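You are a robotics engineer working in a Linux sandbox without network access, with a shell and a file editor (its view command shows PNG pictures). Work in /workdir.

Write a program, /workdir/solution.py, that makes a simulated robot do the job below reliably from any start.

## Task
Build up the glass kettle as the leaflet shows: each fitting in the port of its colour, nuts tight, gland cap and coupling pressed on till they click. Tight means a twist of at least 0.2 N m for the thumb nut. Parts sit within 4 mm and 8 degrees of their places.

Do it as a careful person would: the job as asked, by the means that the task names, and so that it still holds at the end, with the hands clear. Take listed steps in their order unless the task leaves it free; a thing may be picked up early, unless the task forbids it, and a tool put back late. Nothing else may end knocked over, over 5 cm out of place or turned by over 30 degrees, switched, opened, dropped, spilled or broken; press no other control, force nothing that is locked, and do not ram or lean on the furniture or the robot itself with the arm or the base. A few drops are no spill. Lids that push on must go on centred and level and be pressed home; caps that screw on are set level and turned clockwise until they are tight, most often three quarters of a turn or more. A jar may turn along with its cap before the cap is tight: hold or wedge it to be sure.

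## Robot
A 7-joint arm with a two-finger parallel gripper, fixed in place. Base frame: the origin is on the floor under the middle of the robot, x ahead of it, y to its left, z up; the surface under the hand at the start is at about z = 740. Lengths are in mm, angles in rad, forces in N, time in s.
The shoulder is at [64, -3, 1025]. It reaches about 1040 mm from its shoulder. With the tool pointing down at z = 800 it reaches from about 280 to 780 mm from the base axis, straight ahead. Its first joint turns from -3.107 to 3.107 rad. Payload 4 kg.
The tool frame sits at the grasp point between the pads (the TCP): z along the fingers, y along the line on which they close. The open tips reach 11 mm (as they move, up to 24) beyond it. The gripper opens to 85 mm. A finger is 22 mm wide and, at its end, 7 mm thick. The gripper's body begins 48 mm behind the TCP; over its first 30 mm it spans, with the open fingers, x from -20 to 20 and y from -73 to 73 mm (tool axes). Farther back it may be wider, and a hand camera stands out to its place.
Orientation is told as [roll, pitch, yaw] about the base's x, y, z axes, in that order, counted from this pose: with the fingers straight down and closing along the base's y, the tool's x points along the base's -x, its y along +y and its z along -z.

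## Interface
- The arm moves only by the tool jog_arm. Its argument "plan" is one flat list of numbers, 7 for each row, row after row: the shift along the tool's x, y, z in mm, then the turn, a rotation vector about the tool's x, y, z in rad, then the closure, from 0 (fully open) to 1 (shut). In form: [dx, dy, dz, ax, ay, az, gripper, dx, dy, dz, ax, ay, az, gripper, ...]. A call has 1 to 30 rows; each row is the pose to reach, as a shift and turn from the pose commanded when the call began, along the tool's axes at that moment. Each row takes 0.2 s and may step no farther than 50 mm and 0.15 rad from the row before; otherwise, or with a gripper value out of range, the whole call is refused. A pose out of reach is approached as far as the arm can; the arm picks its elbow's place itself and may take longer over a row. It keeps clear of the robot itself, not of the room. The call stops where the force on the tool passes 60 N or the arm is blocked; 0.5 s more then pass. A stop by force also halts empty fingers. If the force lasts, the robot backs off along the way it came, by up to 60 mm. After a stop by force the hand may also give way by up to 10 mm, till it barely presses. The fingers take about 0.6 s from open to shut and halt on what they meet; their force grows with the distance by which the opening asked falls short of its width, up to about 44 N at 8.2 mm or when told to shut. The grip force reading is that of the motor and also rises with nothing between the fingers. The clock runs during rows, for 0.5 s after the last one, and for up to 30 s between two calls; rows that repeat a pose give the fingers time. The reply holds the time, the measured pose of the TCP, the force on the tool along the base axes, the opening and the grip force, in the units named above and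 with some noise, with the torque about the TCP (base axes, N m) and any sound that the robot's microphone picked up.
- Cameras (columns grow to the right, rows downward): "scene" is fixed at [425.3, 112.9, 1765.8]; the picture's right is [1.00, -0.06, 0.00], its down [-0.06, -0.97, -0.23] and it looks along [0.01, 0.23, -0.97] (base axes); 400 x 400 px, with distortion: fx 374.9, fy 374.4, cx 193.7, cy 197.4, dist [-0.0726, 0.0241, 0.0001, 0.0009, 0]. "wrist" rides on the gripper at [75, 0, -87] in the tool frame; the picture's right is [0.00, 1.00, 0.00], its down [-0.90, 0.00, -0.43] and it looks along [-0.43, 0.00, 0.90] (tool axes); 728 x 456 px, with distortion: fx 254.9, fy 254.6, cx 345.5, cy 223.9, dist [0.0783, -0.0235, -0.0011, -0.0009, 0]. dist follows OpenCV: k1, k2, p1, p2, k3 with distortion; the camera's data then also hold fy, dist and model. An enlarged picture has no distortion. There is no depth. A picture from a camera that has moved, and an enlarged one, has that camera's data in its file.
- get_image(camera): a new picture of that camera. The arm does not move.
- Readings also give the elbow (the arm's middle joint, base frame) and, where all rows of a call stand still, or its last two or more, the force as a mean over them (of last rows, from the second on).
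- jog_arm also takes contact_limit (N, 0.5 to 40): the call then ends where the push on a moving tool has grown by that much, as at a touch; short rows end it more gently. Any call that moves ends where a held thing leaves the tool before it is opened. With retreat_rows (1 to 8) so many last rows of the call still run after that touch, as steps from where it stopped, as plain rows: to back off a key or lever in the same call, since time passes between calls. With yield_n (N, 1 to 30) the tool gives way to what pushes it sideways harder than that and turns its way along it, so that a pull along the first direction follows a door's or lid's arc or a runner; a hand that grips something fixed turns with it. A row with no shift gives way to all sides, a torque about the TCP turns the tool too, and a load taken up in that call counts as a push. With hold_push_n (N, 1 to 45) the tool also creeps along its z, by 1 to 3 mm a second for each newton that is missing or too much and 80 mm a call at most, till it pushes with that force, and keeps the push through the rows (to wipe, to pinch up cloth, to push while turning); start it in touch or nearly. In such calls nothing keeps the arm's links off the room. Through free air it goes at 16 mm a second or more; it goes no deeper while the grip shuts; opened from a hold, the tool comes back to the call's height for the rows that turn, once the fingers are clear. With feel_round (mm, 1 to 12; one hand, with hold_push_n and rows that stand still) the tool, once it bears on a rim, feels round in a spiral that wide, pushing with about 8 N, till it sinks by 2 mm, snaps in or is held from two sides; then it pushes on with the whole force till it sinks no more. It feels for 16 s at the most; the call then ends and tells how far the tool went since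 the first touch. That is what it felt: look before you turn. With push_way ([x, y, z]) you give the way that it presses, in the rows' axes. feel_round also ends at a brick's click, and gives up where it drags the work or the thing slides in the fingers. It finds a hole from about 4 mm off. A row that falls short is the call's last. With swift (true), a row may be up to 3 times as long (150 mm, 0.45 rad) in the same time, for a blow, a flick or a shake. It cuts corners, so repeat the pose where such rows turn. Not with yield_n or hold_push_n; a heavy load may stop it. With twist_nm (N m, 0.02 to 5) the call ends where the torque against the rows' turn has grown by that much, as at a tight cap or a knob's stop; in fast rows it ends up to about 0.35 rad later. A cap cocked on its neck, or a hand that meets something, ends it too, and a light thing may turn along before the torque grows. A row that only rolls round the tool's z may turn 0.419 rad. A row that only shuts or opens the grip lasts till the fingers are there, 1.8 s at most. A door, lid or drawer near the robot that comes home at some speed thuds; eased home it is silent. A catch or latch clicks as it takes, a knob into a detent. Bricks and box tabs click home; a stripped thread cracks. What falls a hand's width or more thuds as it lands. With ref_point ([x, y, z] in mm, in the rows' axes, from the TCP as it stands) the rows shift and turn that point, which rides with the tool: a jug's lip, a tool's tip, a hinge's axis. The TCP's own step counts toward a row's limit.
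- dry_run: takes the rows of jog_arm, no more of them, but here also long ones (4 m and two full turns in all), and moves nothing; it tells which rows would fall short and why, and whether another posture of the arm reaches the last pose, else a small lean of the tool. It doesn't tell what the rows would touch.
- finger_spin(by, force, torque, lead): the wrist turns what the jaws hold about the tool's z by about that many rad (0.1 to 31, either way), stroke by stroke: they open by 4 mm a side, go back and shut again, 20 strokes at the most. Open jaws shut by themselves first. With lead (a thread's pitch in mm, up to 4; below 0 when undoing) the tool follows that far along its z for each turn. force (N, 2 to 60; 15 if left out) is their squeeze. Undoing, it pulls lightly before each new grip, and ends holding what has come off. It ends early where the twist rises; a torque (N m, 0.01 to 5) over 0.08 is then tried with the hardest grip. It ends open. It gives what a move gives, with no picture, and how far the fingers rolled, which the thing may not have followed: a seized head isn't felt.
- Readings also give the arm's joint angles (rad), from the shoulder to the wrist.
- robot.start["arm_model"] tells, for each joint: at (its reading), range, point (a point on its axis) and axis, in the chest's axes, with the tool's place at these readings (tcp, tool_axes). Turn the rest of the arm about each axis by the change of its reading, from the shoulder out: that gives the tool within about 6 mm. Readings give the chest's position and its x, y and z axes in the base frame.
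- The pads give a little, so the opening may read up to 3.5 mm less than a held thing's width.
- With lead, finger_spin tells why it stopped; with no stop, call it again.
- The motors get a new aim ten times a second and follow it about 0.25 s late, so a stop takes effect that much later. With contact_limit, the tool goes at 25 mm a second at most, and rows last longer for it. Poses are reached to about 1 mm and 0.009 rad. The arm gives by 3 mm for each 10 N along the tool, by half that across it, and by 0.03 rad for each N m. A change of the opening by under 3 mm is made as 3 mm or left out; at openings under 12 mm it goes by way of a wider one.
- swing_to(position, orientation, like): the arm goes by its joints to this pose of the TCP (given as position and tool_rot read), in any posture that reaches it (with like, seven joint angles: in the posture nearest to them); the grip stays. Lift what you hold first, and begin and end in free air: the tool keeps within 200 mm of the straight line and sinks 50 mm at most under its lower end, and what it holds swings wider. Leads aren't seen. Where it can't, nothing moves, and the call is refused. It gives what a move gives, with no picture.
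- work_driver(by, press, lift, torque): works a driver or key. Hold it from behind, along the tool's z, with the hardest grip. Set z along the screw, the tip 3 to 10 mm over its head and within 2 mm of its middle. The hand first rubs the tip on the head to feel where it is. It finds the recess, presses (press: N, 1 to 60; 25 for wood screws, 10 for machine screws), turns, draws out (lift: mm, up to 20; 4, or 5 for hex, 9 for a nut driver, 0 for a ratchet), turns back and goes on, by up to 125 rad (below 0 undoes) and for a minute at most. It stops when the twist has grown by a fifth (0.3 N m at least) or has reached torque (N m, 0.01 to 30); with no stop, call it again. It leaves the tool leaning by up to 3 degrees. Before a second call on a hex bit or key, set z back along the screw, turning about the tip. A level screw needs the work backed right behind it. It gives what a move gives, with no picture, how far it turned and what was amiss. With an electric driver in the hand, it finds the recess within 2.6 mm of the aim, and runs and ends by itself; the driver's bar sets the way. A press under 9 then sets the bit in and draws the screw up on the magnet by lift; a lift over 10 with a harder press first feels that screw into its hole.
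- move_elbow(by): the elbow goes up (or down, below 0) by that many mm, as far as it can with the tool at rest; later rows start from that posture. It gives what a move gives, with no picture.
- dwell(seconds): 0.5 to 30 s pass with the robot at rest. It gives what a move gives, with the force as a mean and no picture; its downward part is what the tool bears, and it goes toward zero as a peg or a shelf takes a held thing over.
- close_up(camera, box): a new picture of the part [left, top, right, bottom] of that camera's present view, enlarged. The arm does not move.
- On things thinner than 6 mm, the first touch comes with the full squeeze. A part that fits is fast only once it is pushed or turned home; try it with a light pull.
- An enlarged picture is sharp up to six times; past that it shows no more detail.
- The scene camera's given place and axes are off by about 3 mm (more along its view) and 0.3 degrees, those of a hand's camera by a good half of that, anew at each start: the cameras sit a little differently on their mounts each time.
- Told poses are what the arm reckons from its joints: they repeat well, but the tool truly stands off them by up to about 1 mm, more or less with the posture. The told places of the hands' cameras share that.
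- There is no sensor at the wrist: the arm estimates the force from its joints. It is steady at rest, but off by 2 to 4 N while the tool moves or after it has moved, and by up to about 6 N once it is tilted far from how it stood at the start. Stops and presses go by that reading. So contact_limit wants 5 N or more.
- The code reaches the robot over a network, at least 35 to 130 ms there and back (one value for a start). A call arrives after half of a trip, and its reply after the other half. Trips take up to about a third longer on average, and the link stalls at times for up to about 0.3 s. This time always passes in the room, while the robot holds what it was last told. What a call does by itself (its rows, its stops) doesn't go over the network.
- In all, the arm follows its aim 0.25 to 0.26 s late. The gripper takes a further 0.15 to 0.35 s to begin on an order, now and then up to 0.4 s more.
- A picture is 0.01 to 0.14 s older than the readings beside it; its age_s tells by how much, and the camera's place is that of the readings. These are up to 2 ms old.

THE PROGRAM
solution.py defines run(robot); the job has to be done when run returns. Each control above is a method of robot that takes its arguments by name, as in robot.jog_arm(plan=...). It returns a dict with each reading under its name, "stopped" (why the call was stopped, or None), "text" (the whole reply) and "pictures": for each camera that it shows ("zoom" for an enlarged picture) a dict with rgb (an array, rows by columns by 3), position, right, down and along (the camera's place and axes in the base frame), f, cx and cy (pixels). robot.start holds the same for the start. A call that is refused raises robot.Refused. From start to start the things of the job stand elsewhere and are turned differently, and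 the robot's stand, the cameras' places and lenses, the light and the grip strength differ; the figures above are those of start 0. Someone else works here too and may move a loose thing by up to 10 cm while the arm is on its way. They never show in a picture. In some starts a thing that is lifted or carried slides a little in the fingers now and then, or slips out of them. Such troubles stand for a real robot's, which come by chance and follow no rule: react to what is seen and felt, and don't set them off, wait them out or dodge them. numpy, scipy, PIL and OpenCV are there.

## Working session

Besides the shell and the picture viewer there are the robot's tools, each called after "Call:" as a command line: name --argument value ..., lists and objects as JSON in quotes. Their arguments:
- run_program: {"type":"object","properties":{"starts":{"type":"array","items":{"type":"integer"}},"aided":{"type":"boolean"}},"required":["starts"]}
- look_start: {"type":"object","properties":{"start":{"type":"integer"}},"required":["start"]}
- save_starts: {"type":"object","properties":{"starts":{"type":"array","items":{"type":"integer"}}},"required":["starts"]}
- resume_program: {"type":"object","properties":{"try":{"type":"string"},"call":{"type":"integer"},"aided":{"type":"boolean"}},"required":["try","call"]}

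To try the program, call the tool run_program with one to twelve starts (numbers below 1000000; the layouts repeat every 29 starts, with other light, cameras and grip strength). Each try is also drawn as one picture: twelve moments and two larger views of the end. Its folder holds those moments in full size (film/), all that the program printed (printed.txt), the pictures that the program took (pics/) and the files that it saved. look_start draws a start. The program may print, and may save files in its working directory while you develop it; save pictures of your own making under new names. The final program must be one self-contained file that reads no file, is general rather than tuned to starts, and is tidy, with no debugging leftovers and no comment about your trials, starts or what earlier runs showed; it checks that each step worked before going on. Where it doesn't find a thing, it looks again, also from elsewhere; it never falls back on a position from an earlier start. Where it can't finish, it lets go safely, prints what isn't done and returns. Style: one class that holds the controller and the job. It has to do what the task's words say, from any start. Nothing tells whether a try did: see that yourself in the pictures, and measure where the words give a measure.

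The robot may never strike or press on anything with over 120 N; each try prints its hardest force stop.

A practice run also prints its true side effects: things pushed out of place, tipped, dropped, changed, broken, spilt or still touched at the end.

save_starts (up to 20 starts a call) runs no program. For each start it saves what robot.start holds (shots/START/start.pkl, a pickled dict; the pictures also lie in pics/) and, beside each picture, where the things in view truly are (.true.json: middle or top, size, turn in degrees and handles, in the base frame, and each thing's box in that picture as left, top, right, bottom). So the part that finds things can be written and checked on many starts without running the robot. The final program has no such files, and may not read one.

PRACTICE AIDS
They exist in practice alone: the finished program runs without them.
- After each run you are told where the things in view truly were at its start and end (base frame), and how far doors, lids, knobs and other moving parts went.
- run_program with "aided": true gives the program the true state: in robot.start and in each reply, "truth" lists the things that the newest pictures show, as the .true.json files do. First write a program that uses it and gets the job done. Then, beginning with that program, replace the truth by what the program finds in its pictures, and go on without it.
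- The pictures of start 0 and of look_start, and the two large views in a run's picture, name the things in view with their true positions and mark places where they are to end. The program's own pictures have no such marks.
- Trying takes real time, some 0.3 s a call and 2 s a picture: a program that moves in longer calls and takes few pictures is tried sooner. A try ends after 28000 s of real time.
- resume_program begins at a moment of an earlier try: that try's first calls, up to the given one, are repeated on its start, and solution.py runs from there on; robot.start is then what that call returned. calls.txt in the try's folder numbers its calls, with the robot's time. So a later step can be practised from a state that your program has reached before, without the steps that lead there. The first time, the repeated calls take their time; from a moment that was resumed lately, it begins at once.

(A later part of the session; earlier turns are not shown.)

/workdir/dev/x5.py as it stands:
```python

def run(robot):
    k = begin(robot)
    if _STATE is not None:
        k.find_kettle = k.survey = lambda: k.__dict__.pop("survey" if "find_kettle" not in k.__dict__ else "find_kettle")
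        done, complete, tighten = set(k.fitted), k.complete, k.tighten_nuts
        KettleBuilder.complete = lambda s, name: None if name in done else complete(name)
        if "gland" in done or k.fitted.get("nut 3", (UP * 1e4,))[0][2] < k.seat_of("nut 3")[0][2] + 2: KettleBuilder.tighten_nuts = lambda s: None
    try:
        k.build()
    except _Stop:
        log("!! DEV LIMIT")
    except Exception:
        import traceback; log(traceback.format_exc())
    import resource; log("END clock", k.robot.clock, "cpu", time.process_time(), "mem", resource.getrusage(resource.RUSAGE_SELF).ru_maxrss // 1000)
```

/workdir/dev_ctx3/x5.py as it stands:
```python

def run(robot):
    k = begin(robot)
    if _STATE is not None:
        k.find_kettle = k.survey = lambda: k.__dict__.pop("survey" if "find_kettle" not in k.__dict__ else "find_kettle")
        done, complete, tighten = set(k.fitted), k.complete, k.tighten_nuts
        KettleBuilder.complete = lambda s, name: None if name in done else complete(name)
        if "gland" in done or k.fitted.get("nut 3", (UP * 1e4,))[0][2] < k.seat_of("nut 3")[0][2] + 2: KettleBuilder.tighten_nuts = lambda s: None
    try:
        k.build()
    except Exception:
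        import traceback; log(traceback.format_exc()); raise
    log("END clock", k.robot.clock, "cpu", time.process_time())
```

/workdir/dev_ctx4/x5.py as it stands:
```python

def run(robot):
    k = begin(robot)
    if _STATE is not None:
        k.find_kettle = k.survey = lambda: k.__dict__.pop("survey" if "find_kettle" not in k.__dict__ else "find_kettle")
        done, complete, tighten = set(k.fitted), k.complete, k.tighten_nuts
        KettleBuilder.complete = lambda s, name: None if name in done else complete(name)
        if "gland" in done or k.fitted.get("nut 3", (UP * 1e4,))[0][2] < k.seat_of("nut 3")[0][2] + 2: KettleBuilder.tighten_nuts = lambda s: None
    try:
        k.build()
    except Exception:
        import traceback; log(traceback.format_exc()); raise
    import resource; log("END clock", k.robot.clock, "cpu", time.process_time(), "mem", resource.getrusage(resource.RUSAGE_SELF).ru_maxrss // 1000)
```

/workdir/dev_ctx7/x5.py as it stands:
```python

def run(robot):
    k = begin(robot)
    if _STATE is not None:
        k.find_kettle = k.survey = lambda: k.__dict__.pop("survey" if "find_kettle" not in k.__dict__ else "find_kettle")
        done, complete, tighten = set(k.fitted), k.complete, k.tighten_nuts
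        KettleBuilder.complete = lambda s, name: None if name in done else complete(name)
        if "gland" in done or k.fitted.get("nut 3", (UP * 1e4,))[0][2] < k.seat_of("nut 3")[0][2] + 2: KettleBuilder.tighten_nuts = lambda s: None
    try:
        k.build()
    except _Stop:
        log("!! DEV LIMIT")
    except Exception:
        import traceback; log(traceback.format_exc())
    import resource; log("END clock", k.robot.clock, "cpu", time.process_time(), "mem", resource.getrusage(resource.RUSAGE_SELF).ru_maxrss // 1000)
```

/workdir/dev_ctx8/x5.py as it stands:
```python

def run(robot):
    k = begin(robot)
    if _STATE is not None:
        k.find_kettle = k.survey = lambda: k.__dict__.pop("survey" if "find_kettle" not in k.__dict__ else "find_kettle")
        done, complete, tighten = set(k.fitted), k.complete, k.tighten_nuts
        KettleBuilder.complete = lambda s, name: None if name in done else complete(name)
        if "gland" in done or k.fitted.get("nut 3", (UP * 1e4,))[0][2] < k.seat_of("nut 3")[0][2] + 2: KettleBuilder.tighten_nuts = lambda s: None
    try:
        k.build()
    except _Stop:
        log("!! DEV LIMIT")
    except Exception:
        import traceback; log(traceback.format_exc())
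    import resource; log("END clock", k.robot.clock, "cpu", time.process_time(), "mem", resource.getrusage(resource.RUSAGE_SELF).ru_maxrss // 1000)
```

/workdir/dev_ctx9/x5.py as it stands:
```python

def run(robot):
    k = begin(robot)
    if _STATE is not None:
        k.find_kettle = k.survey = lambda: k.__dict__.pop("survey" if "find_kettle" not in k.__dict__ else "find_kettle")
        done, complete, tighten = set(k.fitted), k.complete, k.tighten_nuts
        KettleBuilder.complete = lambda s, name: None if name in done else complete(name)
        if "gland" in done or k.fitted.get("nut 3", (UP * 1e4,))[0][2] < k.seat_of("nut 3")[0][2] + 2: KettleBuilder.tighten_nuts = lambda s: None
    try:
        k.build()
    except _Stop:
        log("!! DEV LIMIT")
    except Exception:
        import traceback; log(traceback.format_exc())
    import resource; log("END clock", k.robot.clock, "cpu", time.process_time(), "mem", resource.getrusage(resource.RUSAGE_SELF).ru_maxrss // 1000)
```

```bash
cd /workdir && cat dev/mock.py; cat /tmp/m1.txt | head -30 | cut -c1-200
```

```text
# logic smoke test: fake kinematic robot + perfect vision, from a survey state.  usage: mock.py START [...]
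exec(open('/workdir/dev/t23.py').read().split("if __name__")[0])
import traceback,warnings; warnings.simplefilter('ignore')
def where(): return '>'.join(f.name for f in traceback.extract_stack()[2:-2] if f.name not in ('tr','t','follow','jog','move','complete'))
class Fake:
    class Refused(Exception): pass
    def __init__(s,k): s.k=k; s.tool=k.tool; s.q=k.joints; s.w=85.; s.t=0; s.n=0; s.least=99; s.worst=None
    def reply(s,stopped=None,**kw):
        s.n+=1
        return dict({'position':s.tool[0],'tool_rot':Rotation.from_matrix(s.tool[1]@TOOL_DOWN).as_euler('xyz'),'joint angles':s.q,'width':s.w,'contact_force':[0,0,0],'ft_torque':[0,0,0],'stopped':stopped},**kw)
    def jog_arm(s,plan,**o):
        rows=np.reshape(plan,(-1,7)); assert 1<=len(rows)<=30; ref=s.tool; last=np.zeros(6); s.t+=.2*len(rows)+.6
        for r in rows:
            assert np.linalg.norm(r[:3]-last[:3])<=50.01 and np.linalg.norm(turn_of(turn(r[3:6])@turn(last[3:]).T))<=(.42 if abs(r[3:5]).max()<1e-9 else .151),(r,last); last=r[:6]
            t=compose(ref,(r[:3],turn(r[3:6]))); q,m=s.k.solve(t[0][None],t[1][None],s.q[None])
            if m[0]<-.5: print('   unreachable',t[0],s.q.round(2),where(),list(s.k.fitted)[-1]); return s.reply('fell short')
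            if ((q[0]<s.k.limits[:,0])|(q[0]>s.k.limits[:,1])).any(): print('   limit',q[0].round(2),where(),list(s.k.fitted)[-1])
            s.tool,s.q=t,q[0]
            if s.k.travelling:
                room=s.k.room_at(t,s.k.surfaces())
                if room<s.least: s.least,s.worst=room,(s.k.held and s.k.held['name'],t[0].round())
        s.w=85*(1-rows[-1,6])
        if s.k.gripping: s.w=max(s.w,s.k.gripping)
        if s.k.held: s.w=s.k.held['width']
        return s.reply('twist' if 'twist_nm' in o and o['twist_nm']<.4 and False else None,heard='snap' if 'hold_push_n' in o else None)
    def swing_to(s,position,orientation,like):
        s.tool=(np.array(position),Rotation.from_euler('xyz',orientation).as_matrix()@TOOL_DOWN); s.q=np.array(like); s.t+=3; return s.reply()
def mock(k):
    k.robot=Fake(k); k.gripping=0; k.travelling=False
    k.picture=lambda *a,**kw: dict(k.camera_at(k.tool))
    k.measure=lambda name,pose,*a,**kw:(pose,.8)
    k.judge=lambda name,pose,views:(1.,pose)
    k.measure_held=lambda:None
    k.find_kettle=k.survey=lambda:None
    take,travel=k.take,k.travel
    def t(name,plan):
        k.gripping=plan['width']; r=take(name,plan); k.gripping=0; return r
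    def tr(tool):
        k.travelling=True; r=travel(tool); k.travelling=False; return r
    k.take,k.travel=t,tr
    hem=k.hemmed_in_by
    def h(name):
        t0=time.process_time(); r=hem(name)
        if r: print('   hemmed by',name,r,'cpu %.0f'%(time.process_time()-t0))
        return r
    k.hemmed_in_by=h
    la=k.lay_aside
    def l(name):
        r=la(name); print('   lay aside',name,r); return r
    k.lay_aside=l
    k.tighten_nuts=lambda:k.fitted.update({n:k.seat_of(n) for n in NUTS})
    return k
if __name__=='__main__':
  KettleBuilder(type('R',(),{'start':load('/workdir/shots/0/start.pkl')})).obstacles()
  for s in sys.argv[1:]:
    k=mock(state(f'*_start{s}/state_*survey.pkl')); t0=time.process_time(); k.build()
    print(s,'calls',k.robot.n,'time %.0f'%k.robot.t,'least room %.1f'%k.robot.least,k.robot.worst,'cpu %.0f'%(time.process_time()-t0),flush=True)
   lay aside pocket True
   hemmed by nut 1 ['nut 2'] cpu 19
   lay aside nut 2 True
The kettle is built up.
   unreachable [ 539.65   338.753 1166.004] [0.61 0.79 0.   0.38 0.   1.98 0.  ] rise nozzle
148 calls 418 time 636 least room -19.8 ('stirrer', array([489., 429., 848.])) cpu 91
   hemmed by ring ['condenser'] cpu 14
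   lay aside condenser False
   lay aside condenser True
The kettle is built up.
   unreachable [ 541.093  338.287 1165.972] [ 0.61  0.79  0.    0.37 -0.    1.98  0.  ] rise nozzle
149 calls 406 time 618 least room -6.0 ('condenser', array([666., 282., 853.])) cpu 86
```

```bash
cd /workdir && cat dev/e_scenery.py | sed -n 75,185p; sed -n 60,128p dev/b_models.py
```

```text
    "plate": ("kettle", (0, 0, 112), 94, 4, 0),
    "nut 1": ("kettle", STUDS[0] + 122 * UP, 18, 11, 7.5),
    "nut 2": ("kettle", STUDS[1] + 122 * UP, 18, 11, 7.5),
    "nut 3": ("kettle", STUDS[2] + 122 * UP, 18, 11, 7.5),
    "gland": ("plate", (0, 0, 22.5), 71.5, 13, 0),
    "cap": ("gland", (0, 0, 37), 34.5, 12, 7),
    "coupling": ("stirrer", (0, 0, 166), 15, 11, 7.5),
    "pocket": ("plate", PORTS[RED] - 42 * UP, 68, 15, 0),
    "thermometer": ("pocket", (0, 0, 12), 72, 40, 0),
    "funnel": ("plate", PORTS[YELLOW] - 8 * UP, 34, 15, 0),
    "stopper": ("funnel", (0, 0, 115), 14, 9, 0),
    "condenser": ("plate", PORTS[BLUE] + 4 * UP, 22, 15, 0),
    "nozzle": ("condenser", (0, 0, 112), 14, 9, 0),
}
NUTS = ("nut 1", "nut 2", "nut 3")
SNAPPING = ("cap", "coupling")
PLUGS = ("gland", "stopper", "nozzle")
SLIM = ("stirrer", "pocket", "thermometer", "funnel", "condenser")
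SQUAT = ("nut", "cap", "coupling")
THREAD_PITCH = 1.25

# Sections that the pads may take: lowest and highest point, radius, and the drawback of holding there.
SECTIONS = {
    "ring": ((2, 12, 8, 0),), "stirrer": ((140, 178, 5, 0), (110, 150, 5, 0), (80, 120, 5, 0), (50, 90, 5, 0.2)),
    "plate": ((26, 44, 13.4, 0),), "nut": ((2, 17, 12.7, 0),), "gland": ((21, 37, 13, 0),), "cap": ((0, 13, 13, 0),),
    "coupling": ((3, 22, 11, 0),), "pocket": ((68, 84, 12, 0), (49, 65, 9, 0.6)),
    "thermometer": ((78, 90, 17, 0), (25, 60, 2.5, 0.6)), "funnel": ((72, 103, 17, 0.1), (111, 129, 12, 0)),
    "stopper": ((14, 28, 11, 0),), "condenser": ((107, 126, 12, 0), (52, 78, 16, 0.6)), "nozzle": ((14, 27, 11, 0),),
}


def on_pads(points, width):
    """Which points in the tool frame lie safely between the pads."""
    behind_tip = finger_reach(width) - points[:, 2]
    return (np.abs(points[:, 0]) <= 11) & (behind_tip >= 2.5) & (behind_tip <= 38)


def footings(shape, section, lean, axis, outward):
    """Places in the tool frame for the foot of a part that is held by a section, each with its drawback."""
    low, high, radius = section
    tip, slim = finger_reach(2 * radius) * UP, shape in SLIM
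    corner, feet = np.array([11 * np.sign(outward[0]), 0, 0]), []
    if lean < (1.6 if slim else 0.8):
        feet += [(tip + np.sin(lean) * (10 * outward - 11 * axis) - (low + rise) * axis, 0.0) for rise in (1.5, 3.5, 5.5)]
    if lean == 0 and shape not in ("ring", "plate"):  # off the pads' middle, to keep the hand from something
        feet += [(tip + aside * outward - (low + 2.5) * axis, 0.7) for aside in (-7, 7)]
    for bite in ((6, 8, 10, 14, 20) if slim else (radius - 2.7, radius + 1)) if lean > (0.3 if slim else 0.6) else ():
        line = tip - corner + bite * outward + np.arange(-40, 40)[:, None] * axis
        middle = line[on_pads(line, 2 * radius)].mean(0)
        places = [(low + high) / 2 + rise for rise in (0, 3.5)]
        if not slim and abs(lean - np.pi / 2) > 0.1:  # the fingers just clear what the part stands on
            places.append((low + 1.0 if lean < 1 else length_of(shape) - 2.7) - (tip + corner - middle) @ axis)
        feet += [(middle - place * axis, 3 / bite - 0.15) for place in places]
    return feet


@lru_cache(maxsize=None)
def grips_of(shape):
    """Ways to hold a shape, each with its drawback, the tool's pose on it, the width and the tool's lean to it.

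    A grip that hides the part from the camera or covers its foot is unfit to bring it to its seat.
    """
    grips, slim = [], shape in SLIM
    leans = np.radians((0, 15, 30, 45, 90, 135) + ((60, 75) if slim else (180,)))
    for (low, high, radius, flaw), lean, side in itertools.product(SECTIONS[shape], leans, (1, -1)):
        width, axis = 2 * radius, np.array([-side * np.sin(lean), 0, -np.cos(lean)])
        outward = np.array([side * np.cos(lean), 0, -np.sin(lean)])
        for foot, shallow in footings(shape, (low, high, radius), lean, axis, outward) if lean or side > 0 else ():
            touch = on_pads(foot + np.arange(low, high)[:, None] * axis, width).sum()
            part = (foot + [0, 52 * (shape == "ring"), 0], frame(axis, outward))
            free = shape == "ring" or gap_between(hand_boxes(width + 1), placed(part, surface_of(shape))) > 0
            if free and touch >= (5 if slim else 3):
                drawback = flaw + shallow + 5 / min(touch, 18) + (0.4 if slim else 1.0) * lean + 0.3 * (side < 0)
                if shape == "stirrer":  # it is heavy enough to sag in the fingers
                    overhang = abs((finger_reach(width) * UP - foot) @ axis - 82)
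                    drawback += overhang * np.sin(lean) * (0.01 + 0.1 * shallow)
                grips.append({"drawback": drawback, "tool": inverse(part), "width": width, "lean": lean,
                              "unfit": side < 0 and lean > 0.3 and slim})
    for side in (1, -1) if shape in SQUAT + PLUGS else ():  # by its two ends, to fetch it from beside something
        width, axis = length_of(shape), np.array([0.0, side, 0.0])
        foot = (finger_reach(width) - SECTIONS[shape][0][2] + 2.7) * UP - axis * width / 2
        grips.append({"drawback": 2.5, "tool": inverse((foot, frame(axis, -UP))), "width": width, "lean": np.pi / 2,
                      "unfit": True})
    return grips


def resting_pose(shape, middle, direction, stance):
    """How a part rests on the bench: upright (1), upside down (-1) or lying (0) with its top towards a direction."""
    axes = stance * UP[None] if stance else unit(heading(direction) + np.linspace(-0.3, 0.3, 61)[:, None] * UP)
    feet = np.r_[middle[:2], TABLE_Z] - axes * length_of(shape) / 2
    lowest = lowest_point(shape, feet, axes)
    return feet[lowest.argmax()] - lowest.max() * UP, frame(axes[lowest.argmax()], UP + heading(direction) / 9)


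def standing(pose):
    """The pose set exactly upright."""
    return pose[0], frame(UP, pose[1][:, 0])


def tilt_of(pose):
    return angle_between(pose[1][:, 2], UP)


def above(pose, height):
    return pose[0] + height * UP, pose[1]


def rolled(pose, angle):
    return pose[0], pose[1] @ turn(UP * angle)




def shape_of(name):
    return name.split()[0]


def length_of(shape):
    return round(SHAPES[shape][:, [3, 5]].max(), 1)


def finger_reach(width):
    """How far the finger tips stand beyond the TCP at an opening."""
    return np.sqrt(57.5 ** 2 - (width / 2 - 5.7) ** 2) - 33.0


def hand_boxes(width):
    """The fingers, palm, camera and wrist as boxes (low corner, high corner) in the tool frame."""
    w, tip, boxes = width / 2, finger_reach(width), []
    for half, thick, near, far in ((11, 8, 0, 38), (8, 14.5, 5, 38), (14, 25, 38, 47), (19.5, 32, 47, 75)):
        boxes += [((-half, w, tip - far), (half, w + thick, tip - near)),
                  ((-half, -w - thick, tip - far), (half, -w, tip - near))]
    knuckles = 61 + 0.145 * width
    return np.array(boxes + [((-15.5, -knuckles, -84), (15.5, knuckles, -48)), ((-20, -46, -104), (20, 46, -48)),
                             ((-37, -37, -260), (37, 37, -103)), ((-53.5, -17, -120), (-30, 17, -81)),
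                             ((38, -14, -125), (98, 14, -81)), ((35, -48, -168), (79, 48, -138)),
                             ((-58, -58, -365), (58, 58, -250))], float)


def sight_boxes(width):
    """What of the hand stands in its own camera's view."""
    return np.vstack([hand_boxes(width)[:8], [((-20, -73, -104), (20, 73, -54.5))]])


def body_of(shape):
    """The faces of a shape, for the kettle with a wall round its stand."""
    return np.vstack([SHAPES[shape]] + [(0, 0, 83, 0, 83, 89, GLASS)] * (shape == "kettle"))


@lru_cache(maxsize=None)
def surface_of(shape):
    """Points a few mm apart all over a shape."""
    points = []
    for x, y, r0, h0, r1, h1, _ in body_of(shape):
        for share in np.linspace(0, 1, int(np.hypot(r1 - r0, h1 - h0) / 6) + 2):
            r, h = r0 + share * (r1 - r0), h0 + share * (h1 - h0)
            count = 4 * int(np.clip(r, 2, 5 + r / 5))
            points.append([x, y, h] + r * heading(np.arange(count) * 2 * np.pi / count))
    return np.unique(np.vstack(points).round(1), axis=0)


def box_of(shape):
    return np.array([(surface_of(shape).min(0), surface_of(shape).max(0))])


def gap_between(boxes, points, cap=40.0):
    """The least gap between boxes and points; below zero where they overlap."""
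    points = points[((points > boxes[:, 0].min(0) - cap) & (points < boxes[:, 1].max(0) + cap)).all(1)][:, None]
    return np.maximum(boxes[:, 0] - points, points - boxes[:, 1]).max(-1).min(initial=cap)


def height_of(pose, boxes):
    """How far boxes at a pose keep above the table."""
    return pose[0][2] + (boxes * pose[1][2]).min(1).sum(-1).min() - TABLE_Z


def clearance(pose, boxes, points, floor):
    return min(gap_between(boxes, (points - pose[0]) @ pose[1]), height_of(pose, boxes) - floor)
```

```bash
cd /workdir && rm -rf runs/*/pics; python3 build.py dev/x5.py && python3 -c "import ast;ast.parse(open('solution.py').read())" && df -h /workdir | tail -1
```

```text
/dev/vda        252G  4.1G   78G   5% /
```

Call:
run_program --starts '[153,154,163,164,165,177,180,156]'

```text
start 153: the program ran to its end; ended at 1550 s after 906 calls; force stops 0; side effects: none; picture: runs/035_start153/film.png
truly, at the start (base frame, mm): paddle stirrer middle [539.0, -339.0, 755.0], turned 47.0 degrees; seal ring middle [63.0, -408.0, 746.0], turned 50.0 degrees; head plate middle [245.0, -232.0, 762.0], turned 48.0 degrees; stirrer gland middle [419.0, -234.0, 817.0], turned -135.0 degrees; thermometer pocket middle [332.0, -146.0, 790.0], turned -135.0 degrees; stem thermometer middle [301.0, -90.0, 750.0], turned -105.0 degrees; dropping funnel middle [105.0, -675.0, 758.0], turned 106.0 degrees; funnel stopper middle [-43.0, -496.0, 779.0], turned -135.0 degrees; coil condenser middle [371.0, -526.0, 803.0], turned 140.0 degrees; vacuum nozzle middle [42.0, -581.0, 788.0], turned -135.0 degrees; gland cap middle [410.0, -470.0, 747.0], turned -153.0 degrees; stirrer coupling middle [134.0, -318.0, 751.0], turned -47.0 degrees; thumb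 nut middle [367.0, -330.0, 748.0], turned 161.0 degrees; thumb nut middle [312.0, -589.0, 748.0], turned 93.0 degrees; thumb nut middle [39.0, -698.0, 748.0], turned -76.0 degrees; glass kettle middle [267.0, -444.0, 810.0], turned -135.0 degrees
truly, at the end (base frame, mm): head plate middle [275.0, -451.0, 874.0], turned -135.0 degrees; stirrer gland middle [268.0, -444.0, 897.0], turned 75.0 degrees; thermometer pocket middle [242.0, -417.0, 852.0], turned 31.0 degrees; stem thermometer middle [242.0, -417.0, 867.0], turned 129.0 degrees; dropping funnel middle [258.0, -479.0, 908.0], turned -45.0 degrees; funnel stopper middle [259.0, -479.0, 974.0], turned 31.0 degrees; coil condenser middle [302.0, -431.0, 919.0], turned -148.0 degrees; vacuum nozzle middle [304.0, -434.0, 992.0], turned -173.0 degrees; gland cap middle [268.0, -444.0, 919.0], turned 168.0 degrees; stirrer coupling middle [268.0, -444.0, 943.0], turned 165.0 degrees; thumb nut middle [286.0, -374.0, 871.0], turned 63.0 degrees; thumb nut middle [319.0, -494.0, 871.0], turned 77.0 degrees; thumb nut middle [198.0, -462.0, 871.0], turned 9.0 degrees; glass kettle middle [268.0, -444.0, 810.0], turned -135.0 degrees
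Trying again: the fingers missed the nut 2.
The kettle is built up.

start 154: the program ran to its end; ended at 2080 s after 1485 calls; force stops 0; side effects: none; picture: runs/035_start154/film.png
truly, at the start (base frame, mm): paddle stirrer middle [426.0, 549.0, 755.0], turned -141.0 degrees; seal ring middle [483.0, 53.0, 746.0], turned -25.0 degrees; head plate middle [280.0, 229.0, 762.0], turned -152.0 degrees; stirrer gland middle [305.0, 419.0, 817.0], turned -45.0 degrees; thermometer pocket middle [344.0, 543.0, 749.0], turned -136.0 degrees; stem thermometer middle [405.0, 412.0, 750.0], turned 15.0 degrees; dropping funnel middle [676.0, 233.0, 757.0], turned 157.0 degrees; funnel stopper middle [566.0, -43.0, 779.0], turned -45.0 degrees; coil condenser middle [449.0, 61.0, 803.0], turned -59.0 degrees; vacuum nozzle middle [651.0, 42.0, 788.0], turned -45.0 degrees; gland cap middle [617.0, 383.0, 747.0], turned -176.0 degrees; stirrer coupling middle [577.0, -107.0, 751.0], turned 146.0 degrees; thumb nut middle [606.0, 97.0, 748.0], turned -25.0 degrees; thumb nut middle [792.0, 57.0, 748.0], turned 6.0 degrees; thumb nut middle [502.0, 438.0, 748.0], turned -120.0 degrees; glass kettle middle [515.0, 267.0, 810.0], turned -45.0 degrees
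truly, at the end (base frame, mm): seal ring middle [514.0, 268.0, 846.0], turned -67.0 degrees; head plate middle [521.0, 276.0, 874.0], turned -45.0 degrees; stem thermometer middle [487.0, 241.0, 867.0], turned -158.0 degrees; dropping funnel middle [550.0, 258.0, 908.0], turned -180.0 degrees; funnel stopper middle [550.0, 259.0, 974.0], turned -126.0 degrees; coil condenser middle [165.0, 410.0, 754.0], turned -78.0 degrees; vacuum nozzle middle [651.0, 42.0, 788.0], turned -45.0 degrees; gland cap middle [514.0, 268.0, 919.0], turned -120.0 degrees; stirrer coupling middle [514.0, 268.0, 943.0], turned -25.0 degrees; thumb nut middle [565.0, 319.0, 871.0], turned -32.0 degrees; thumb nut middle [533.0, 198.0, 871.0], turned 171.0 degrees; thumb nut middle [444.0, 286.0, 871.0], turned 147.0 degrees; glass kettle middle [514.0, 268.0, 810.0], turned -45.0 degrees; green plug middle [760.0, -29.0, 747.0], turned -32.0 degrees; red plug middle [719.0, -52.0, 747.0], turned -48.0 degrees; white plug middle [688.0, -84.0, 747.0], turned -26.0 degrees
Trying again: the condenser isn't where it was.
Trying again: the condenser isn't to be found.
Trying again: the condenser isn't where it was.
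Trying again: the condenser isn't to be found.
Trying again: the condenser isn't to be found.
Trying again: the condenser isn't to be found.
Trying again: the condenser isn't to be found.

start 163: the program ran to its end; ended at 1597 s after 885 calls; force stops 0; side effects: none; picture: runs/035_start163/film.png
truly, at the start (base frame, mm): paddle stirrer middle [431.0, -371.0, 755.0], turned -165.0 degrees; seal ring middle [29.0, -431.0, 746.0], turned 122.0 degrees; head plate middle [252.0, -245.0, 762.0], turned 45.0 degrees; stirrer gland middle [419.0, -234.0, 817.0], turned -135.0 degrees; thermometer pocket middle [209.0, -147.0, 749.0], turned 135.0 degrees; stem thermometer middle [401.0, -57.0, 750.0], turned 142.0 degrees; dropping funnel middle [223.0, -748.0, 757.0], turned 145.0 degrees; funnel stopper middle [-43.0, -496.0, 779.0], turned -135.0 degrees; coil condenser middle [235.0, -584.0, 803.0], turned -98.0 degrees; vacuum nozzle middle [42.0, -581.0, 788.0], turned -135.0 degrees; gland cap middle [400.0, -288.0, 747.0], turned 166.0 degrees; stirrer coupling middle [122.0, -229.0, 751.0], turned -177.0 degrees; thumb nut middle [166.0, -331.0, 748.0], turned 159.0 degrees; thumb nut middle [147.0, -543.0, 748.0], turned -80.0 degrees; thumb nut middle [184.0, -620.0, 748.0], turned 173.0 degrees; glass kettle middle [267.0, -444.0, 810.0], turned -135.0 degrees
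truly, at the end (base frame, mm): head plate middle [275.0, -450.0, 874.0], turned -135.0 degrees; stirrer gland middle [267.0, -443.0, 897.0], turned -147.0 degrees; thermometer pocket middle [241.0, -416.0, 852.0], turned 57.0 degrees; stem thermometer middle [241.0, -416.0, 867.0], turned 32.0 degrees; dropping funnel middle [258.0, -479.0, 908.0], turned -41.0 degrees; funnel stopper middle [258.0, -479.0, 974.0], turned -26.0 degrees; coil condenser middle [307.0, -432.0, 919.0], turned 112.0 degrees; vacuum nozzle middle [303.0, -434.0, 992.0], turned 139.0 degrees; gland cap middle [267.0, -443.0, 919.0], turned 88.0 degrees; stirrer coupling middle [267.0, -443.0, 943.0], turned -63.0 degrees; thumb nut middle [286.0, -373.0, 871.0], turned -67.0 degrees; thumb nut middle [318.0, -494.0, 871.0], turned -128.0 degrees; thumb nut middle [198.0, -461.0, 871.0], turned 137.0 degrees; glass kettle middle [267.0, -443.0, 810.0], turned -135.0 degrees; leaflet middle [522.0, -605.0, 873.0], turned -135.0 degrees
The kettle is built up.

start 164: the program ran to its end; ended at 1585 s after 852 calls; force stops 0; side effects: none; picture: runs/035_start164/film.png
truly, at the start (base frame, mm): paddle stirrer middle [452.0, 554.0, 764.0], turned 66.0 degrees; seal ring middle [731.0, 159.0, 747.0], turned 126.0 degrees; head plate middle [316.0, 236.0, 762.0], turned 141.0 degrees; stirrer gland middle [305.0, 419.0, 817.0], turned -45.0 degrees; thermometer pocket middle [360.0, 380.0, 749.0], turned 151.0 degrees; stem thermometer middle [635.0, 359.0, 750.0], turned 88.0 degrees; dropping funnel middle [561.0, 21.0, 757.0], turned 152.0 degrees; funnel stopper middle [566.0, -43.0, 779.0], turned -45.0 degrees; coil condenser middle [640.0, 180.0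, 803.0], turned 162.0 degrees; vacuum nozzle middle [651.0, 42.0, 788.0], turned -45.0 degrees; gland cap middle [499.0, 415.0, 747.0], turned -34.0 degrees; stirrer coupling middle [518.0, -9.0, 751.0], turned 154.0 degrees; thumb nut middle [487.0, 85.0, 748.0], turned -136.0 degrees; thumb nut middle [663.0, 252.0, 748.0], turned 108.0 degrees; thumb nut middle [425.0, 341.0, 748.0], turned -149.0 degrees; yellow plug middle [632.0, -156.0, 747.0], turned -47.0 degrees
truly, at the end (base frame, mm): head plate middle [523.0, 275.0, 874.0], turned -45.0 degrees; stirrer gland middle [515.0, 268.0, 897.0], turned 138.0 degrees; thermometer pocket middle [489.0, 241.0, 852.0], turned 156.0 degrees; stem thermometer middle [490.0, 241.0, 867.0], turned -163.0 degrees; dropping funnel middle [551.0, 258.0, 908.0], turned 57.0 degrees; funnel stopper middle [551.0, 258.0, 974.0], turned 128.0 degrees; coil condenser middle [509.0, 301.0, 919.0], turned 59.0 degrees; vacuum nozzle middle [506.0, 303.0, 992.0], turned 142.0 degrees; gland cap middle [515.0, 268.0, 919.0], turned -104.0 degrees; stirrer coupling middle [515.0, 267.0, 943.0], turned 63.0 degrees; thumb nut middle [533.0, 197.0, 871.0], turned 166.0 degrees; thumb nut middle [566.0, 318.0, 871.0], turned -64.0 degrees; thumb nut middle [445.0, 286.0, 871.0], turned -74.0 degrees; glass kettle middle [514.0, 267.0, 810.0], turned -45.0 degrees
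The kettle is built up.

start 165: the program ran to its end; ended at 1494 s after 1018 calls; force stops 0; side effects: none; picture: runs/035_start165/film.png
truly, at the start (base frame, mm): paddle stirrer middle [618.0, -16.0, 755.0], turned -5.0 degrees; seal ring middle [375.0, -383.0, 746.0], turned -93.0 degrees; head plate middle [367.0, -110.0, 762.0], turned 13.0 degrees; stirrer gland middle [512.0, 31.0, 817.0], turned -90.0 degrees; thermometer pocket middle [527.0, -32.0, 749.0], turned 152.0 degrees; stem thermometer middle [720.0, -26.0, 750.0], turned 110.0 degrees; dropping funnel middle [657.0, -436.0, 757.0], turned -69.0 degrees; funnel stopper middle [370.0, -481.0, 779.0], turned -90.0 degrees; coil condenser middle [312.0, -495.0, 803.0], turned 150.0 degrees; vacuum nozzle middle [490.0, -481.0, 788.0], turned -90.0 degrees; gland cap middle [580.0, -95.0, 747.0], turned -157.0 degrees; stirrer coupling middle [502.0, -377.0, 751.0], turned -91.0 degrees; thumb nut middle [679.0, -335.0, 748.0], turned -128.0 degrees; thumb nut middle [699.0, -201.0, 748.0], turned -9.0 degrees; thumb nut middle [586.0, -361.0, 748.0], turned -66.0 degrees; collar nut middle [560.0, 147.0, 753.0], turned -90.0 degrees
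truly, at the end (base frame, mm): head plate middle [564.0, -224.0, 874.0], turned -90.0 degrees; thermometer pocket middle [527.0, -32.0, 749.0], turned 152.0 degrees; stem thermometer middle [720.0, -26.0, 750.0], turned 110.0 degrees; dropping funnel middle [657.0, -436.0, 757.0], turned -69.0 degrees; funnel stopper middle [370.0, -481.0, 779.0], turned -90.0 degrees; coil condenser middle [312.0, -495.0, 803.0], turned 150.0 degrees; vacuum nozzle middle [490.0, -481.0, 788.0], turned -90.0 degrees; gland cap middle [553.0, -224.0, 919.0], turned -5.0 degrees; stirrer coupling middle [553.0, -224.0, 943.0], turned -1.0 degrees; thumb nut middle [624.0, -225.0, 870.0], turned -130.0 degrees; thumb nut middle [517.0, -162.0, 871.0], turned -41.0 degrees; thumb nut middle [516.0, -287.0, 871.0], turned -129.0 degrees; collar nut middle [560.0, 147.0, 753.0], turned -90.0 degrees; glass kettle middle [552.0, -225.0, 810.0], turned -90.0 degrees; collar nut middle [490.0, 197.0, 753.0], turned -90.0 degrees; collar nut middle [630.0, 197.0, 753.0], turned -90.0 degrees
Trying again: the fingers can't get round the pocket.
Trying again: the fingers can't get round the pocket.
Trying again: the fingers can't get round the pocket.
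Trying again: the fingers can't get round the pocket.
Trying again: the pocket isn't to be found.
Trying again: the pocket isn't to be found.
Trying again: the fingers can't get round the pocket.

start 177: the program ran to its end; ended at 1718 s after 904 calls; force stops 0; side effects: none; picture: runs/035_start177/film.png
truly, at the start (base frame, mm): paddle stirrer middle [500.0, 443.0, 761.0], turned 2.0 degrees; seal ring middle [523.0, 76.0, 746.0], turned -38.0 degrees; head plate middle [352.0, 255.0, 762.0], turned 139.0 degrees; stirrer gland middle [340.0, 455.0, 817.0], turned -45.0 degrees; thermometer pocket middle [500.0, 172.0, 754.0], turned -157.0 degrees; stem thermometer middle [471.0, 547.0, 750.0], turned 84.0 degrees; dropping funnel middle [741.0, 307.0, 757.0], turned -178.0 degrees; funnel stopper middle [602.0, -8.0, 779.0], turned -45.0 degrees; coil condenser middle [764.0, 17.0, 803.0], turned 53.0 degrees; vacuum nozzle middle [687.0, 77.0, 788.0], turned -45.0 degrees; gland cap middle [670.0, 430.0, 747.0], turned -89.0 degrees; stirrer coupling middle [699.0, 383.0, 751.0], turned 76.0 degrees; thumb nut middle [633.0, 396.0, 748.0], turned 137.0 degrees; thumb nut middle [662.0, 247.0, 748.0], turned 107.0 degrees; thumb nut middle [449.0, 186.0, 748.0], turned -92.0 degrees; glass kettle middle [550.0, 303.0, 810.0], turned -45.0 degrees
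truly, at the end (base frame, mm): seal ring middle [551.0, 301.0, 846.0], turned -179.0 degrees; head plate middle [560.0, 309.0, 874.0], turned -46.0 degrees; stirrer gland middle [552.0, 302.0, 897.0], turned 87.0 degrees; thermometer pocket middle [525.0, 276.0, 852.0], turned 177.0 degrees; stem thermometer middle [525.0, 277.0, 867.0], turned 153.0 degrees; dropping funnel middle [587.0, 291.0, 908.0], turned -166.0 degrees; funnel stopper middle [587.0, 291.0, 974.0], turned 164.0 degrees; coil condenser middle [545.0, 335.0, 919.0], turned 25.0 degrees; vacuum nozzle middle [543.0, 338.0, 992.0], turned 116.0 degrees; gland cap middle [552.0, 302.0, 919.0], turned -93.0 degrees; stirrer coupling middle [552.0, 301.0, 943.0], turned 156.0 degrees; thumb nut middle [570.0, 231.0, 871.0], turned 7.0 degrees; thumb nut middle [483.0, 320.0, 871.0], turned 157.0 degrees; thumb nut middle [603.0, 351.0, 870.0], turned -169.0 degrees; glass kettle middle [552.0, 301.0, 810.0], turned -46.0 degrees; leaflet middle [753.0, 541.0, 873.0], turned -44.0 degrees
The kettle is built up.

start 180: the program ran to its end; ended at 1948 s after 1089 calls; force stops 0; side effects: none; picture: runs/035_start180/film.png
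truly, at the start (base frame, mm): paddle stirrer middle [524.0, 496.0, 755.0], turned -138.0 degrees; seal ring middle [457.0, 104.0, 746.0], turned -98.0 degrees; head plate middle [292.0, 317.0, 762.0], turned 133.0 degrees; stirrer gland middle [305.0, 490.0, 817.0], turned -45.0 degrees; thermometer pocket middle [385.0, 522.0, 749.0], turned -25.0 degrees; stem thermometer middle [426.0, 621.0, 750.0], turned -3.0 degrees; dropping funnel middle [642.0, 237.0, 757.0], turned 130.0 degrees; funnel stopper middle [566.0, 28.0, 779.0], turned -45.0 degrees; coil condenser middle [439.0, 247.0, 754.0], turned -163.0 degrees; vacuum nozzle middle [651.0, 112.0, 788.0], turned -45.0 degrees; gland cap middle [409.0, 256.0, 747.0], turned 10.0 degrees; stirrer coupling middle [393.0, 402.0, 751.0], turned -45.0 degrees; thumb nut middle [782.0, 145.0, 748.0], turned 95.0 degrees; thumb nut middle [746.0, 255.0, 748.0], turned 9.0 degrees; thumb nut middle [717.0, 338.0, 748.0], turned -46.0 degrees; yellow plug middle [633.0, -85.0, 747.0], turned -47.0 degrees
truly, at the end (base frame, mm): head plate middle [522.0, 346.0, 874.0], turned -45.0 degrees; stirrer gland middle [515.0, 338.0, 897.0], turned -165.0 degrees; thermometer pocket middle [489.0, 312.0, 852.0], turned -176.0 degrees; stem thermometer middle [488.0, 312.0, 867.0], turned -158.0 degrees; dropping funnel middle [551.0, 328.0, 908.0], turned 167.0 degrees; funnel stopper middle [551.0, 329.0, 974.0], turned 3.0 degrees; coil condenser middle [509.0, 375.0, 919.0], turned 115.0 degrees; vacuum nozzle middle [505.0, 373.0, 992.0], turned -130.0 degrees; gland cap middle [515.0, 338.0, 919.0], turned -164.0 degrees; stirrer coupling middle [515.0, 338.0, 943.0], turned 31.0 degrees; thumb nut middle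 [533.0, 268.0, 871.0], turned -131.0 degrees; thumb nut middle [445.0, 357.0, 871.0], turned 13.0 degrees; thumb nut middle [566.0, 389.0, 871.0], turned -127.0 degrees; glass kettle middle [515.0, 338.0, 810.0], turned -45.0 degrees; leaflet middle [751.0, 531.0, 873.0], turned -45.0 degrees
Trying again: the pocket doesn't sit in its place.
Trying again: the pocket isn't where it was.
Trying again: the pocket isn't to be found.
The kettle is built up.

start 156: the program ran to its end; ended at 1885 s after 987 calls; force stops 0; side effects: none; picture: runs/035_start156/film.png
truly, at the start (base frame, mm): paddle stirrer middle [290.0, 634.0, 755.0], turned -147.0 degrees; seal ring middle [431.0, 231.0, 746.0], turned -43.0 degrees; head plate middle [281.0, 429.0, 762.0], turned 135.0 degrees; stirrer gland middle [269.0, 596.0, 817.0], turned -45.0 degrees; thermometer pocket middle [132.0, 415.0, 747.0], turned 81.0 degrees; stem thermometer middle [537.0, 575.0, 750.0], turned 102.0 degrees; dropping funnel middle [721.0, 213.0, 757.0], turned -59.0 degrees; funnel stopper middle [531.0, 134.0, 779.0], turned -45.0 degrees; coil condenser middle [548.0, 297.0, 755.0], turned 117.0 degrees; vacuum nozzle middle [616.0, 218.0, 788.0], turned -45.0 degrees; gland cap middle [379.0, 710.0, 747.0], turned 136.0 degrees; stirrer coupling middle [348.0, 291.0, 751.0], turned -31.0 degrees; thumb nut middle [408.0, 338.0, 748.0], turned -41.0 degrees; thumb nut middle [380.0, 517.0, 748.0], turned -99.0 degrees; thumb nut middle [440.0, 602.0, 748.0], turned 160.0 degrees
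truly, at the end (base frame, mm): head plate middle [483.0, 451.0, 874.0], turned -42.0 degrees; stirrer gland middle [477.0, 443.0, 897.0], turned 48.0 degrees; thermometer pocket middle [451.0, 415.0, 852.0], turned 124.0 degrees; stem thermometer middle [451.0, 416.0, 867.0], turned -147.0 degrees; dropping funnel middle [513.0, 435.0, 908.0], turned -123.0 degrees; funnel stopper middle [513.0, 435.0, 975.0], turned -170.0 degrees; coil condenser middle [461.0, 478.0, 919.0], turned -74.0 degrees; vacuum nozzle middle [465.0, 479.0, 992.0], turned 77.0 degrees; gland cap middle [477.0, 443.0, 919.0], turned 149.0 degrees; stirrer coupling middle [476.0, 443.0, 943.0], turned 132.0 degrees; thumb nut middle [406.0, 459.0, 871.0], turned -129.0 degrees; thumb nut middle [524.0, 496.0, 871.0], turned -38.0 degrees; thumb nut middle [497.0, 375.0, 871.0], turned -145.0 degrees; glass kettle middle [476.0, 443.0, 810.0], turned -43.0 degrees; leaflet middle [703.0, 617.0, 873.0], turned -48.0 degrees
Trying again: the fingers missed the plate.
Trying again: the hand ran into something.
Trying again: the hand ran into something.
Trying again: the condenser slipped out of the fingers.
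The kettle is built up.
```

```bash
cd /workdir && cat L S C B; W=200 ./B 035_start154 | tail -n 70
```

```text
#!/bin/bash
# L RUN [grep-args]: condensed log
grep -v " pic " runs/$1*/log.txt | sed -E 's/np\.(float64|int64)\(([^)]*)\)/\2/g; s/array//g; s/ r[0-9]+ / /; s/jog_a/j/; s/, /,/g' | cut -c1-${W:-210}
#!/bin/bash
# S RUN [from-regex [to-regex]]: events only
W=${W:-170} ./L $1 | sed -n "/${2:-SURVEY}/,/${3:-ENDX}/p" | grep -E "SNAP|PLAN|MEAS|HELD|INSERT|CHECK|SCREW|PRESS|!!|Trace|END|SURVEY|KETTLE|state|JUDGE|LYING|stopped in.*(force|block|left|short)|heard" | sed -E 's/ +/ /g'
#!/bin/bash
# C RUN FROM TO: compact calls between call numbers
./L $1 2>/dev/null >/dev/null; grep -v " pic " runs/$1*/log.txt | awk -v a=$2 -v b=$3 '/^  #/{n=substr($1,2)+0} n>=a&&n<=b' | sed -E "s/'push_way': \[[^]]*\],? ?//; s/\{'contact_limit': 7.0\}/CL/; s/'hold_push_n'/push/; s/ r[0-9]+ / /; s/jog_a/j/; s/, /,/g; s/\] \[[-0-9.,]*\] f/] f/; s/ tz [-0-9.]+//; s/ q3 [-0-9.]+//; s/stopped in row//; s/ +/ /g" | cut -c1-${W:-170}
#!/bin/bash
# B RUN [n lines] [which]: lines before each setback
grep -v " pic " runs/$1*/log.txt | sed -E "s/np\.(float64|int64)\(([^)]*)\)/\2/g; s/'push_way': \[[^]]*\],? ?//; s/\{'contact_limit': 7.0\}/CL/; s/'hold_push_n'/push/; s/ r[0-9]+ / /; s/jog_a/j/; s/, /,/g; s/\] \[[-0-9.,]*\] f/] f/; s/ tz [-0-9.]+//; s/ q3 [-0-9.]+//; s/stopped in row//; s/ +/ /g; s/ rel \[[^]]*\]//; s/ cpu [0-9.]+//; s/tiltabs/ta/; s/support/sup/" | grep -B${2:-8} -m${3:-9} "!! Try" | cut -c1-${W:-150}
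 #817 t1372 swing 0 p [116.4,343.4,909.0] f [1.2,-1.0,-0.6] w 47.2 0.1 
 #818 t1373 j 2 p [116.2,342.8,874.6] f [1.7,-0.9,0.4] w 47.2 0.1 
 #820 t1375 j 7 p [83.9,479.0,873.8] f [1.0,-0.8,0.6] w 47.2 0.1 
 #822 t1377 j 5 p [100.5,412.0,834.3] f [1.9,0.2,1.7] w 47.2 0.0 
MEASURE 823 condenser d [ 3.05 -10.61 2.07] tilt 1.6 ta 91.5 sup 0.22 
JUDGE condenser [819,821,823] [164. 416. 756.] tilt 91 merit 0.47
MEASURE 823 condenser d [ 0.73 -3.09 -1.82] tilt 0.8 ta 90.7 sup 0.45 
JUDGE condenser [823] [164. 413. 755.] tilt 91 merit 0.75
!! Trying again: the condenser isn't where it was.
--
 #920 t1468 j 8 p [453.9,420.9,1077.9] f [1.1,-0.2,0.9] w 55.2 0.0 
 #926 t1471 j 8 p [585.8,303.5,1076.7] f [1.8,-1.0,1.6] w 55.2 0.0 
 #932 t1472 j 1 p [586.0,303.4,1076.7] f [1.8,-1.0,1.6] w 55.2 0.1 
 #933 t1475 swing 0 p [726.0,147.4,1079.1] f [1.4,-1.4,0.3] w 55.2 0.0 
 #934 t1476 j 2 p [726.5,147.6,1079.1] f [1.0,-1.6,0.2] w 55.2 0.1 
IDENT {'nozzle': ([651,42,789],0)}
SURVEY 19719 644
== state 939 survey
!! Trying again: the condenser isn't to be found.
--
 #1045 t1634 swing 0 p [644.5,-97.7,1007.2] f [1.7,-2.1,1.9] w 46.4 0.2 
 #1046 t1635 j 2 p [643.8,-96.2,1007.3] f [1.6,-1.4,1.9] w 46.4 0.0 
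 #1048 t1637 j 7 p [543.2,-1.0,1006.5] f [1.5,-2.8,0.6] w 46.4 0.0 
 #1050 t1639 j 5 p [593.5,-49.1,966.3] f [1.8,-1.8,1.9] w 46.4 0.0 
MEASURE 1051 condenser d [ 2.78 -7.83 -0.04] tilt 2.2 ta 81.6 sup 0.11 
JUDGE condenser [1047,1049,1051] [644. -9. 878.] tilt 82 merit 0.18
MEASURE 1051 condenser d [-10.18 0.89 -10.42] tilt 3.0 ta 78.8 sup 0.10 
JUDGE condenser [1051] [635. -9. 871.] tilt 79 merit -0.02
!! Trying again: the condenser isn't where it was.
--
 #1137 t1711 swing 0 p [392.0,534.5,1088.5] f [1.6,-0.8,0.8] w 54.4 0.1 
 #1138 t1712 j 2 p [391.9,534.4,1088.3] f [1.9,-0.9,1.1] w 54.4 0.1 
 #1144 t1714 j 8 p [511.6,408.8,1086.6] f [1.3,-0.4,1.1] w 54.4 0.1 
 #1150 t1717 j 8 p [637.1,288.3,1085.8] f [2.1,-0.4,0.1] w 54.4 0.0 
 #1156 t1720 j 8 p [720.2,140.4,1078.2] f [1.2,-1.6,1.5] w 54.4 0.1 
IDENT {'nozzle': ([651,42,789],0)}
SURVEY 18157 600
== state 1161 survey
!! Trying again: the condenser isn't to be found.
--
 #1247 t1822 swing 0 p [375.5,500.1,1084.9] f [1.6,-0.3,0.6] w 62.4 0.1 
 #1248 t1823 j 2 p [375.1,500.0,1085.1] f [1.0,0.2,0.8] w 62.4 0.1 
 #1254 t1826 j 8 p [491.5,336.8,1098.1] f [2.7,-0.3,1.7] w 62.4 0.1 
 #1260 t1829 j 11 p [592.8,238.0,1075.1] f [1.3,-1.1,0.3] w 62.4 0.1 
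 #1266 t1832 j 8 p [718.2,118.5,1076.4] f [1.2,-0.4,0.8] w 62.4 0.0 
IDENT {'nozzle': ([651,42,789],0)}
SURVEY 22482 609
== state 1271 survey
!! Trying again: the condenser isn't to be found.
--
 #1346 t1927 j 10 p [305.6,345.5,1093.0] f [2.0,-0.6,1.5] w 70.4 0.1 
 #1352 t1929 j 8 p [400.0,488.1,1081.0] f [1.9,0.2,1.2] w 70.4 0.1 
 #1358 t1932 j 8 p [519.2,360.9,1082.3] f [2.2,-0.9,1.8] w 70.4 0.1 
 #1364 t1934 j 8 p [645.4,241.8,1083.5] f [1.4,0.1,1.0] w 70.4 0.0 
 #1370 t1937 j 7 p [724.1,117.3,1080.1] f [2.0,-0.4,1.2] w 70.4 0.1 
IDENT {'nozzle': ([651,42,789],0)}
SURVEY 18038 609
== state 1375 survey
!! Trying again: the condenser isn't to be found.
--
 #1459 t2038 swing 0 p [360.5,541.0,1087.1] f [1.8,-2.0,-0.2] w 78.4 0.1 
 #1460 t2039 j 2 p [361.8,540.8,1088.6] f [1.8,-1.3,0.2] w 78.4 0.0 
 #1466 t2041 j 8 p [480.4,414.8,1083.3] f [0.9,-0.5,0.9] w 78.4 0.1 
 #1472 t2044 j 8 p [607.0,293.5,1081.4] f [1.7,-0.4,0.9] w 78.4 0.0 
 #1478 t2046 j 8 p [716.8,151.3,1078.1] f [2.7,0.0,0.0] w 78.4 0.0 
IDENT {'nozzle': ([651,42,789],0)}
SURVEY 18176 640
== state 1483 survey
!! Trying again: the condenser isn't to be found.
```

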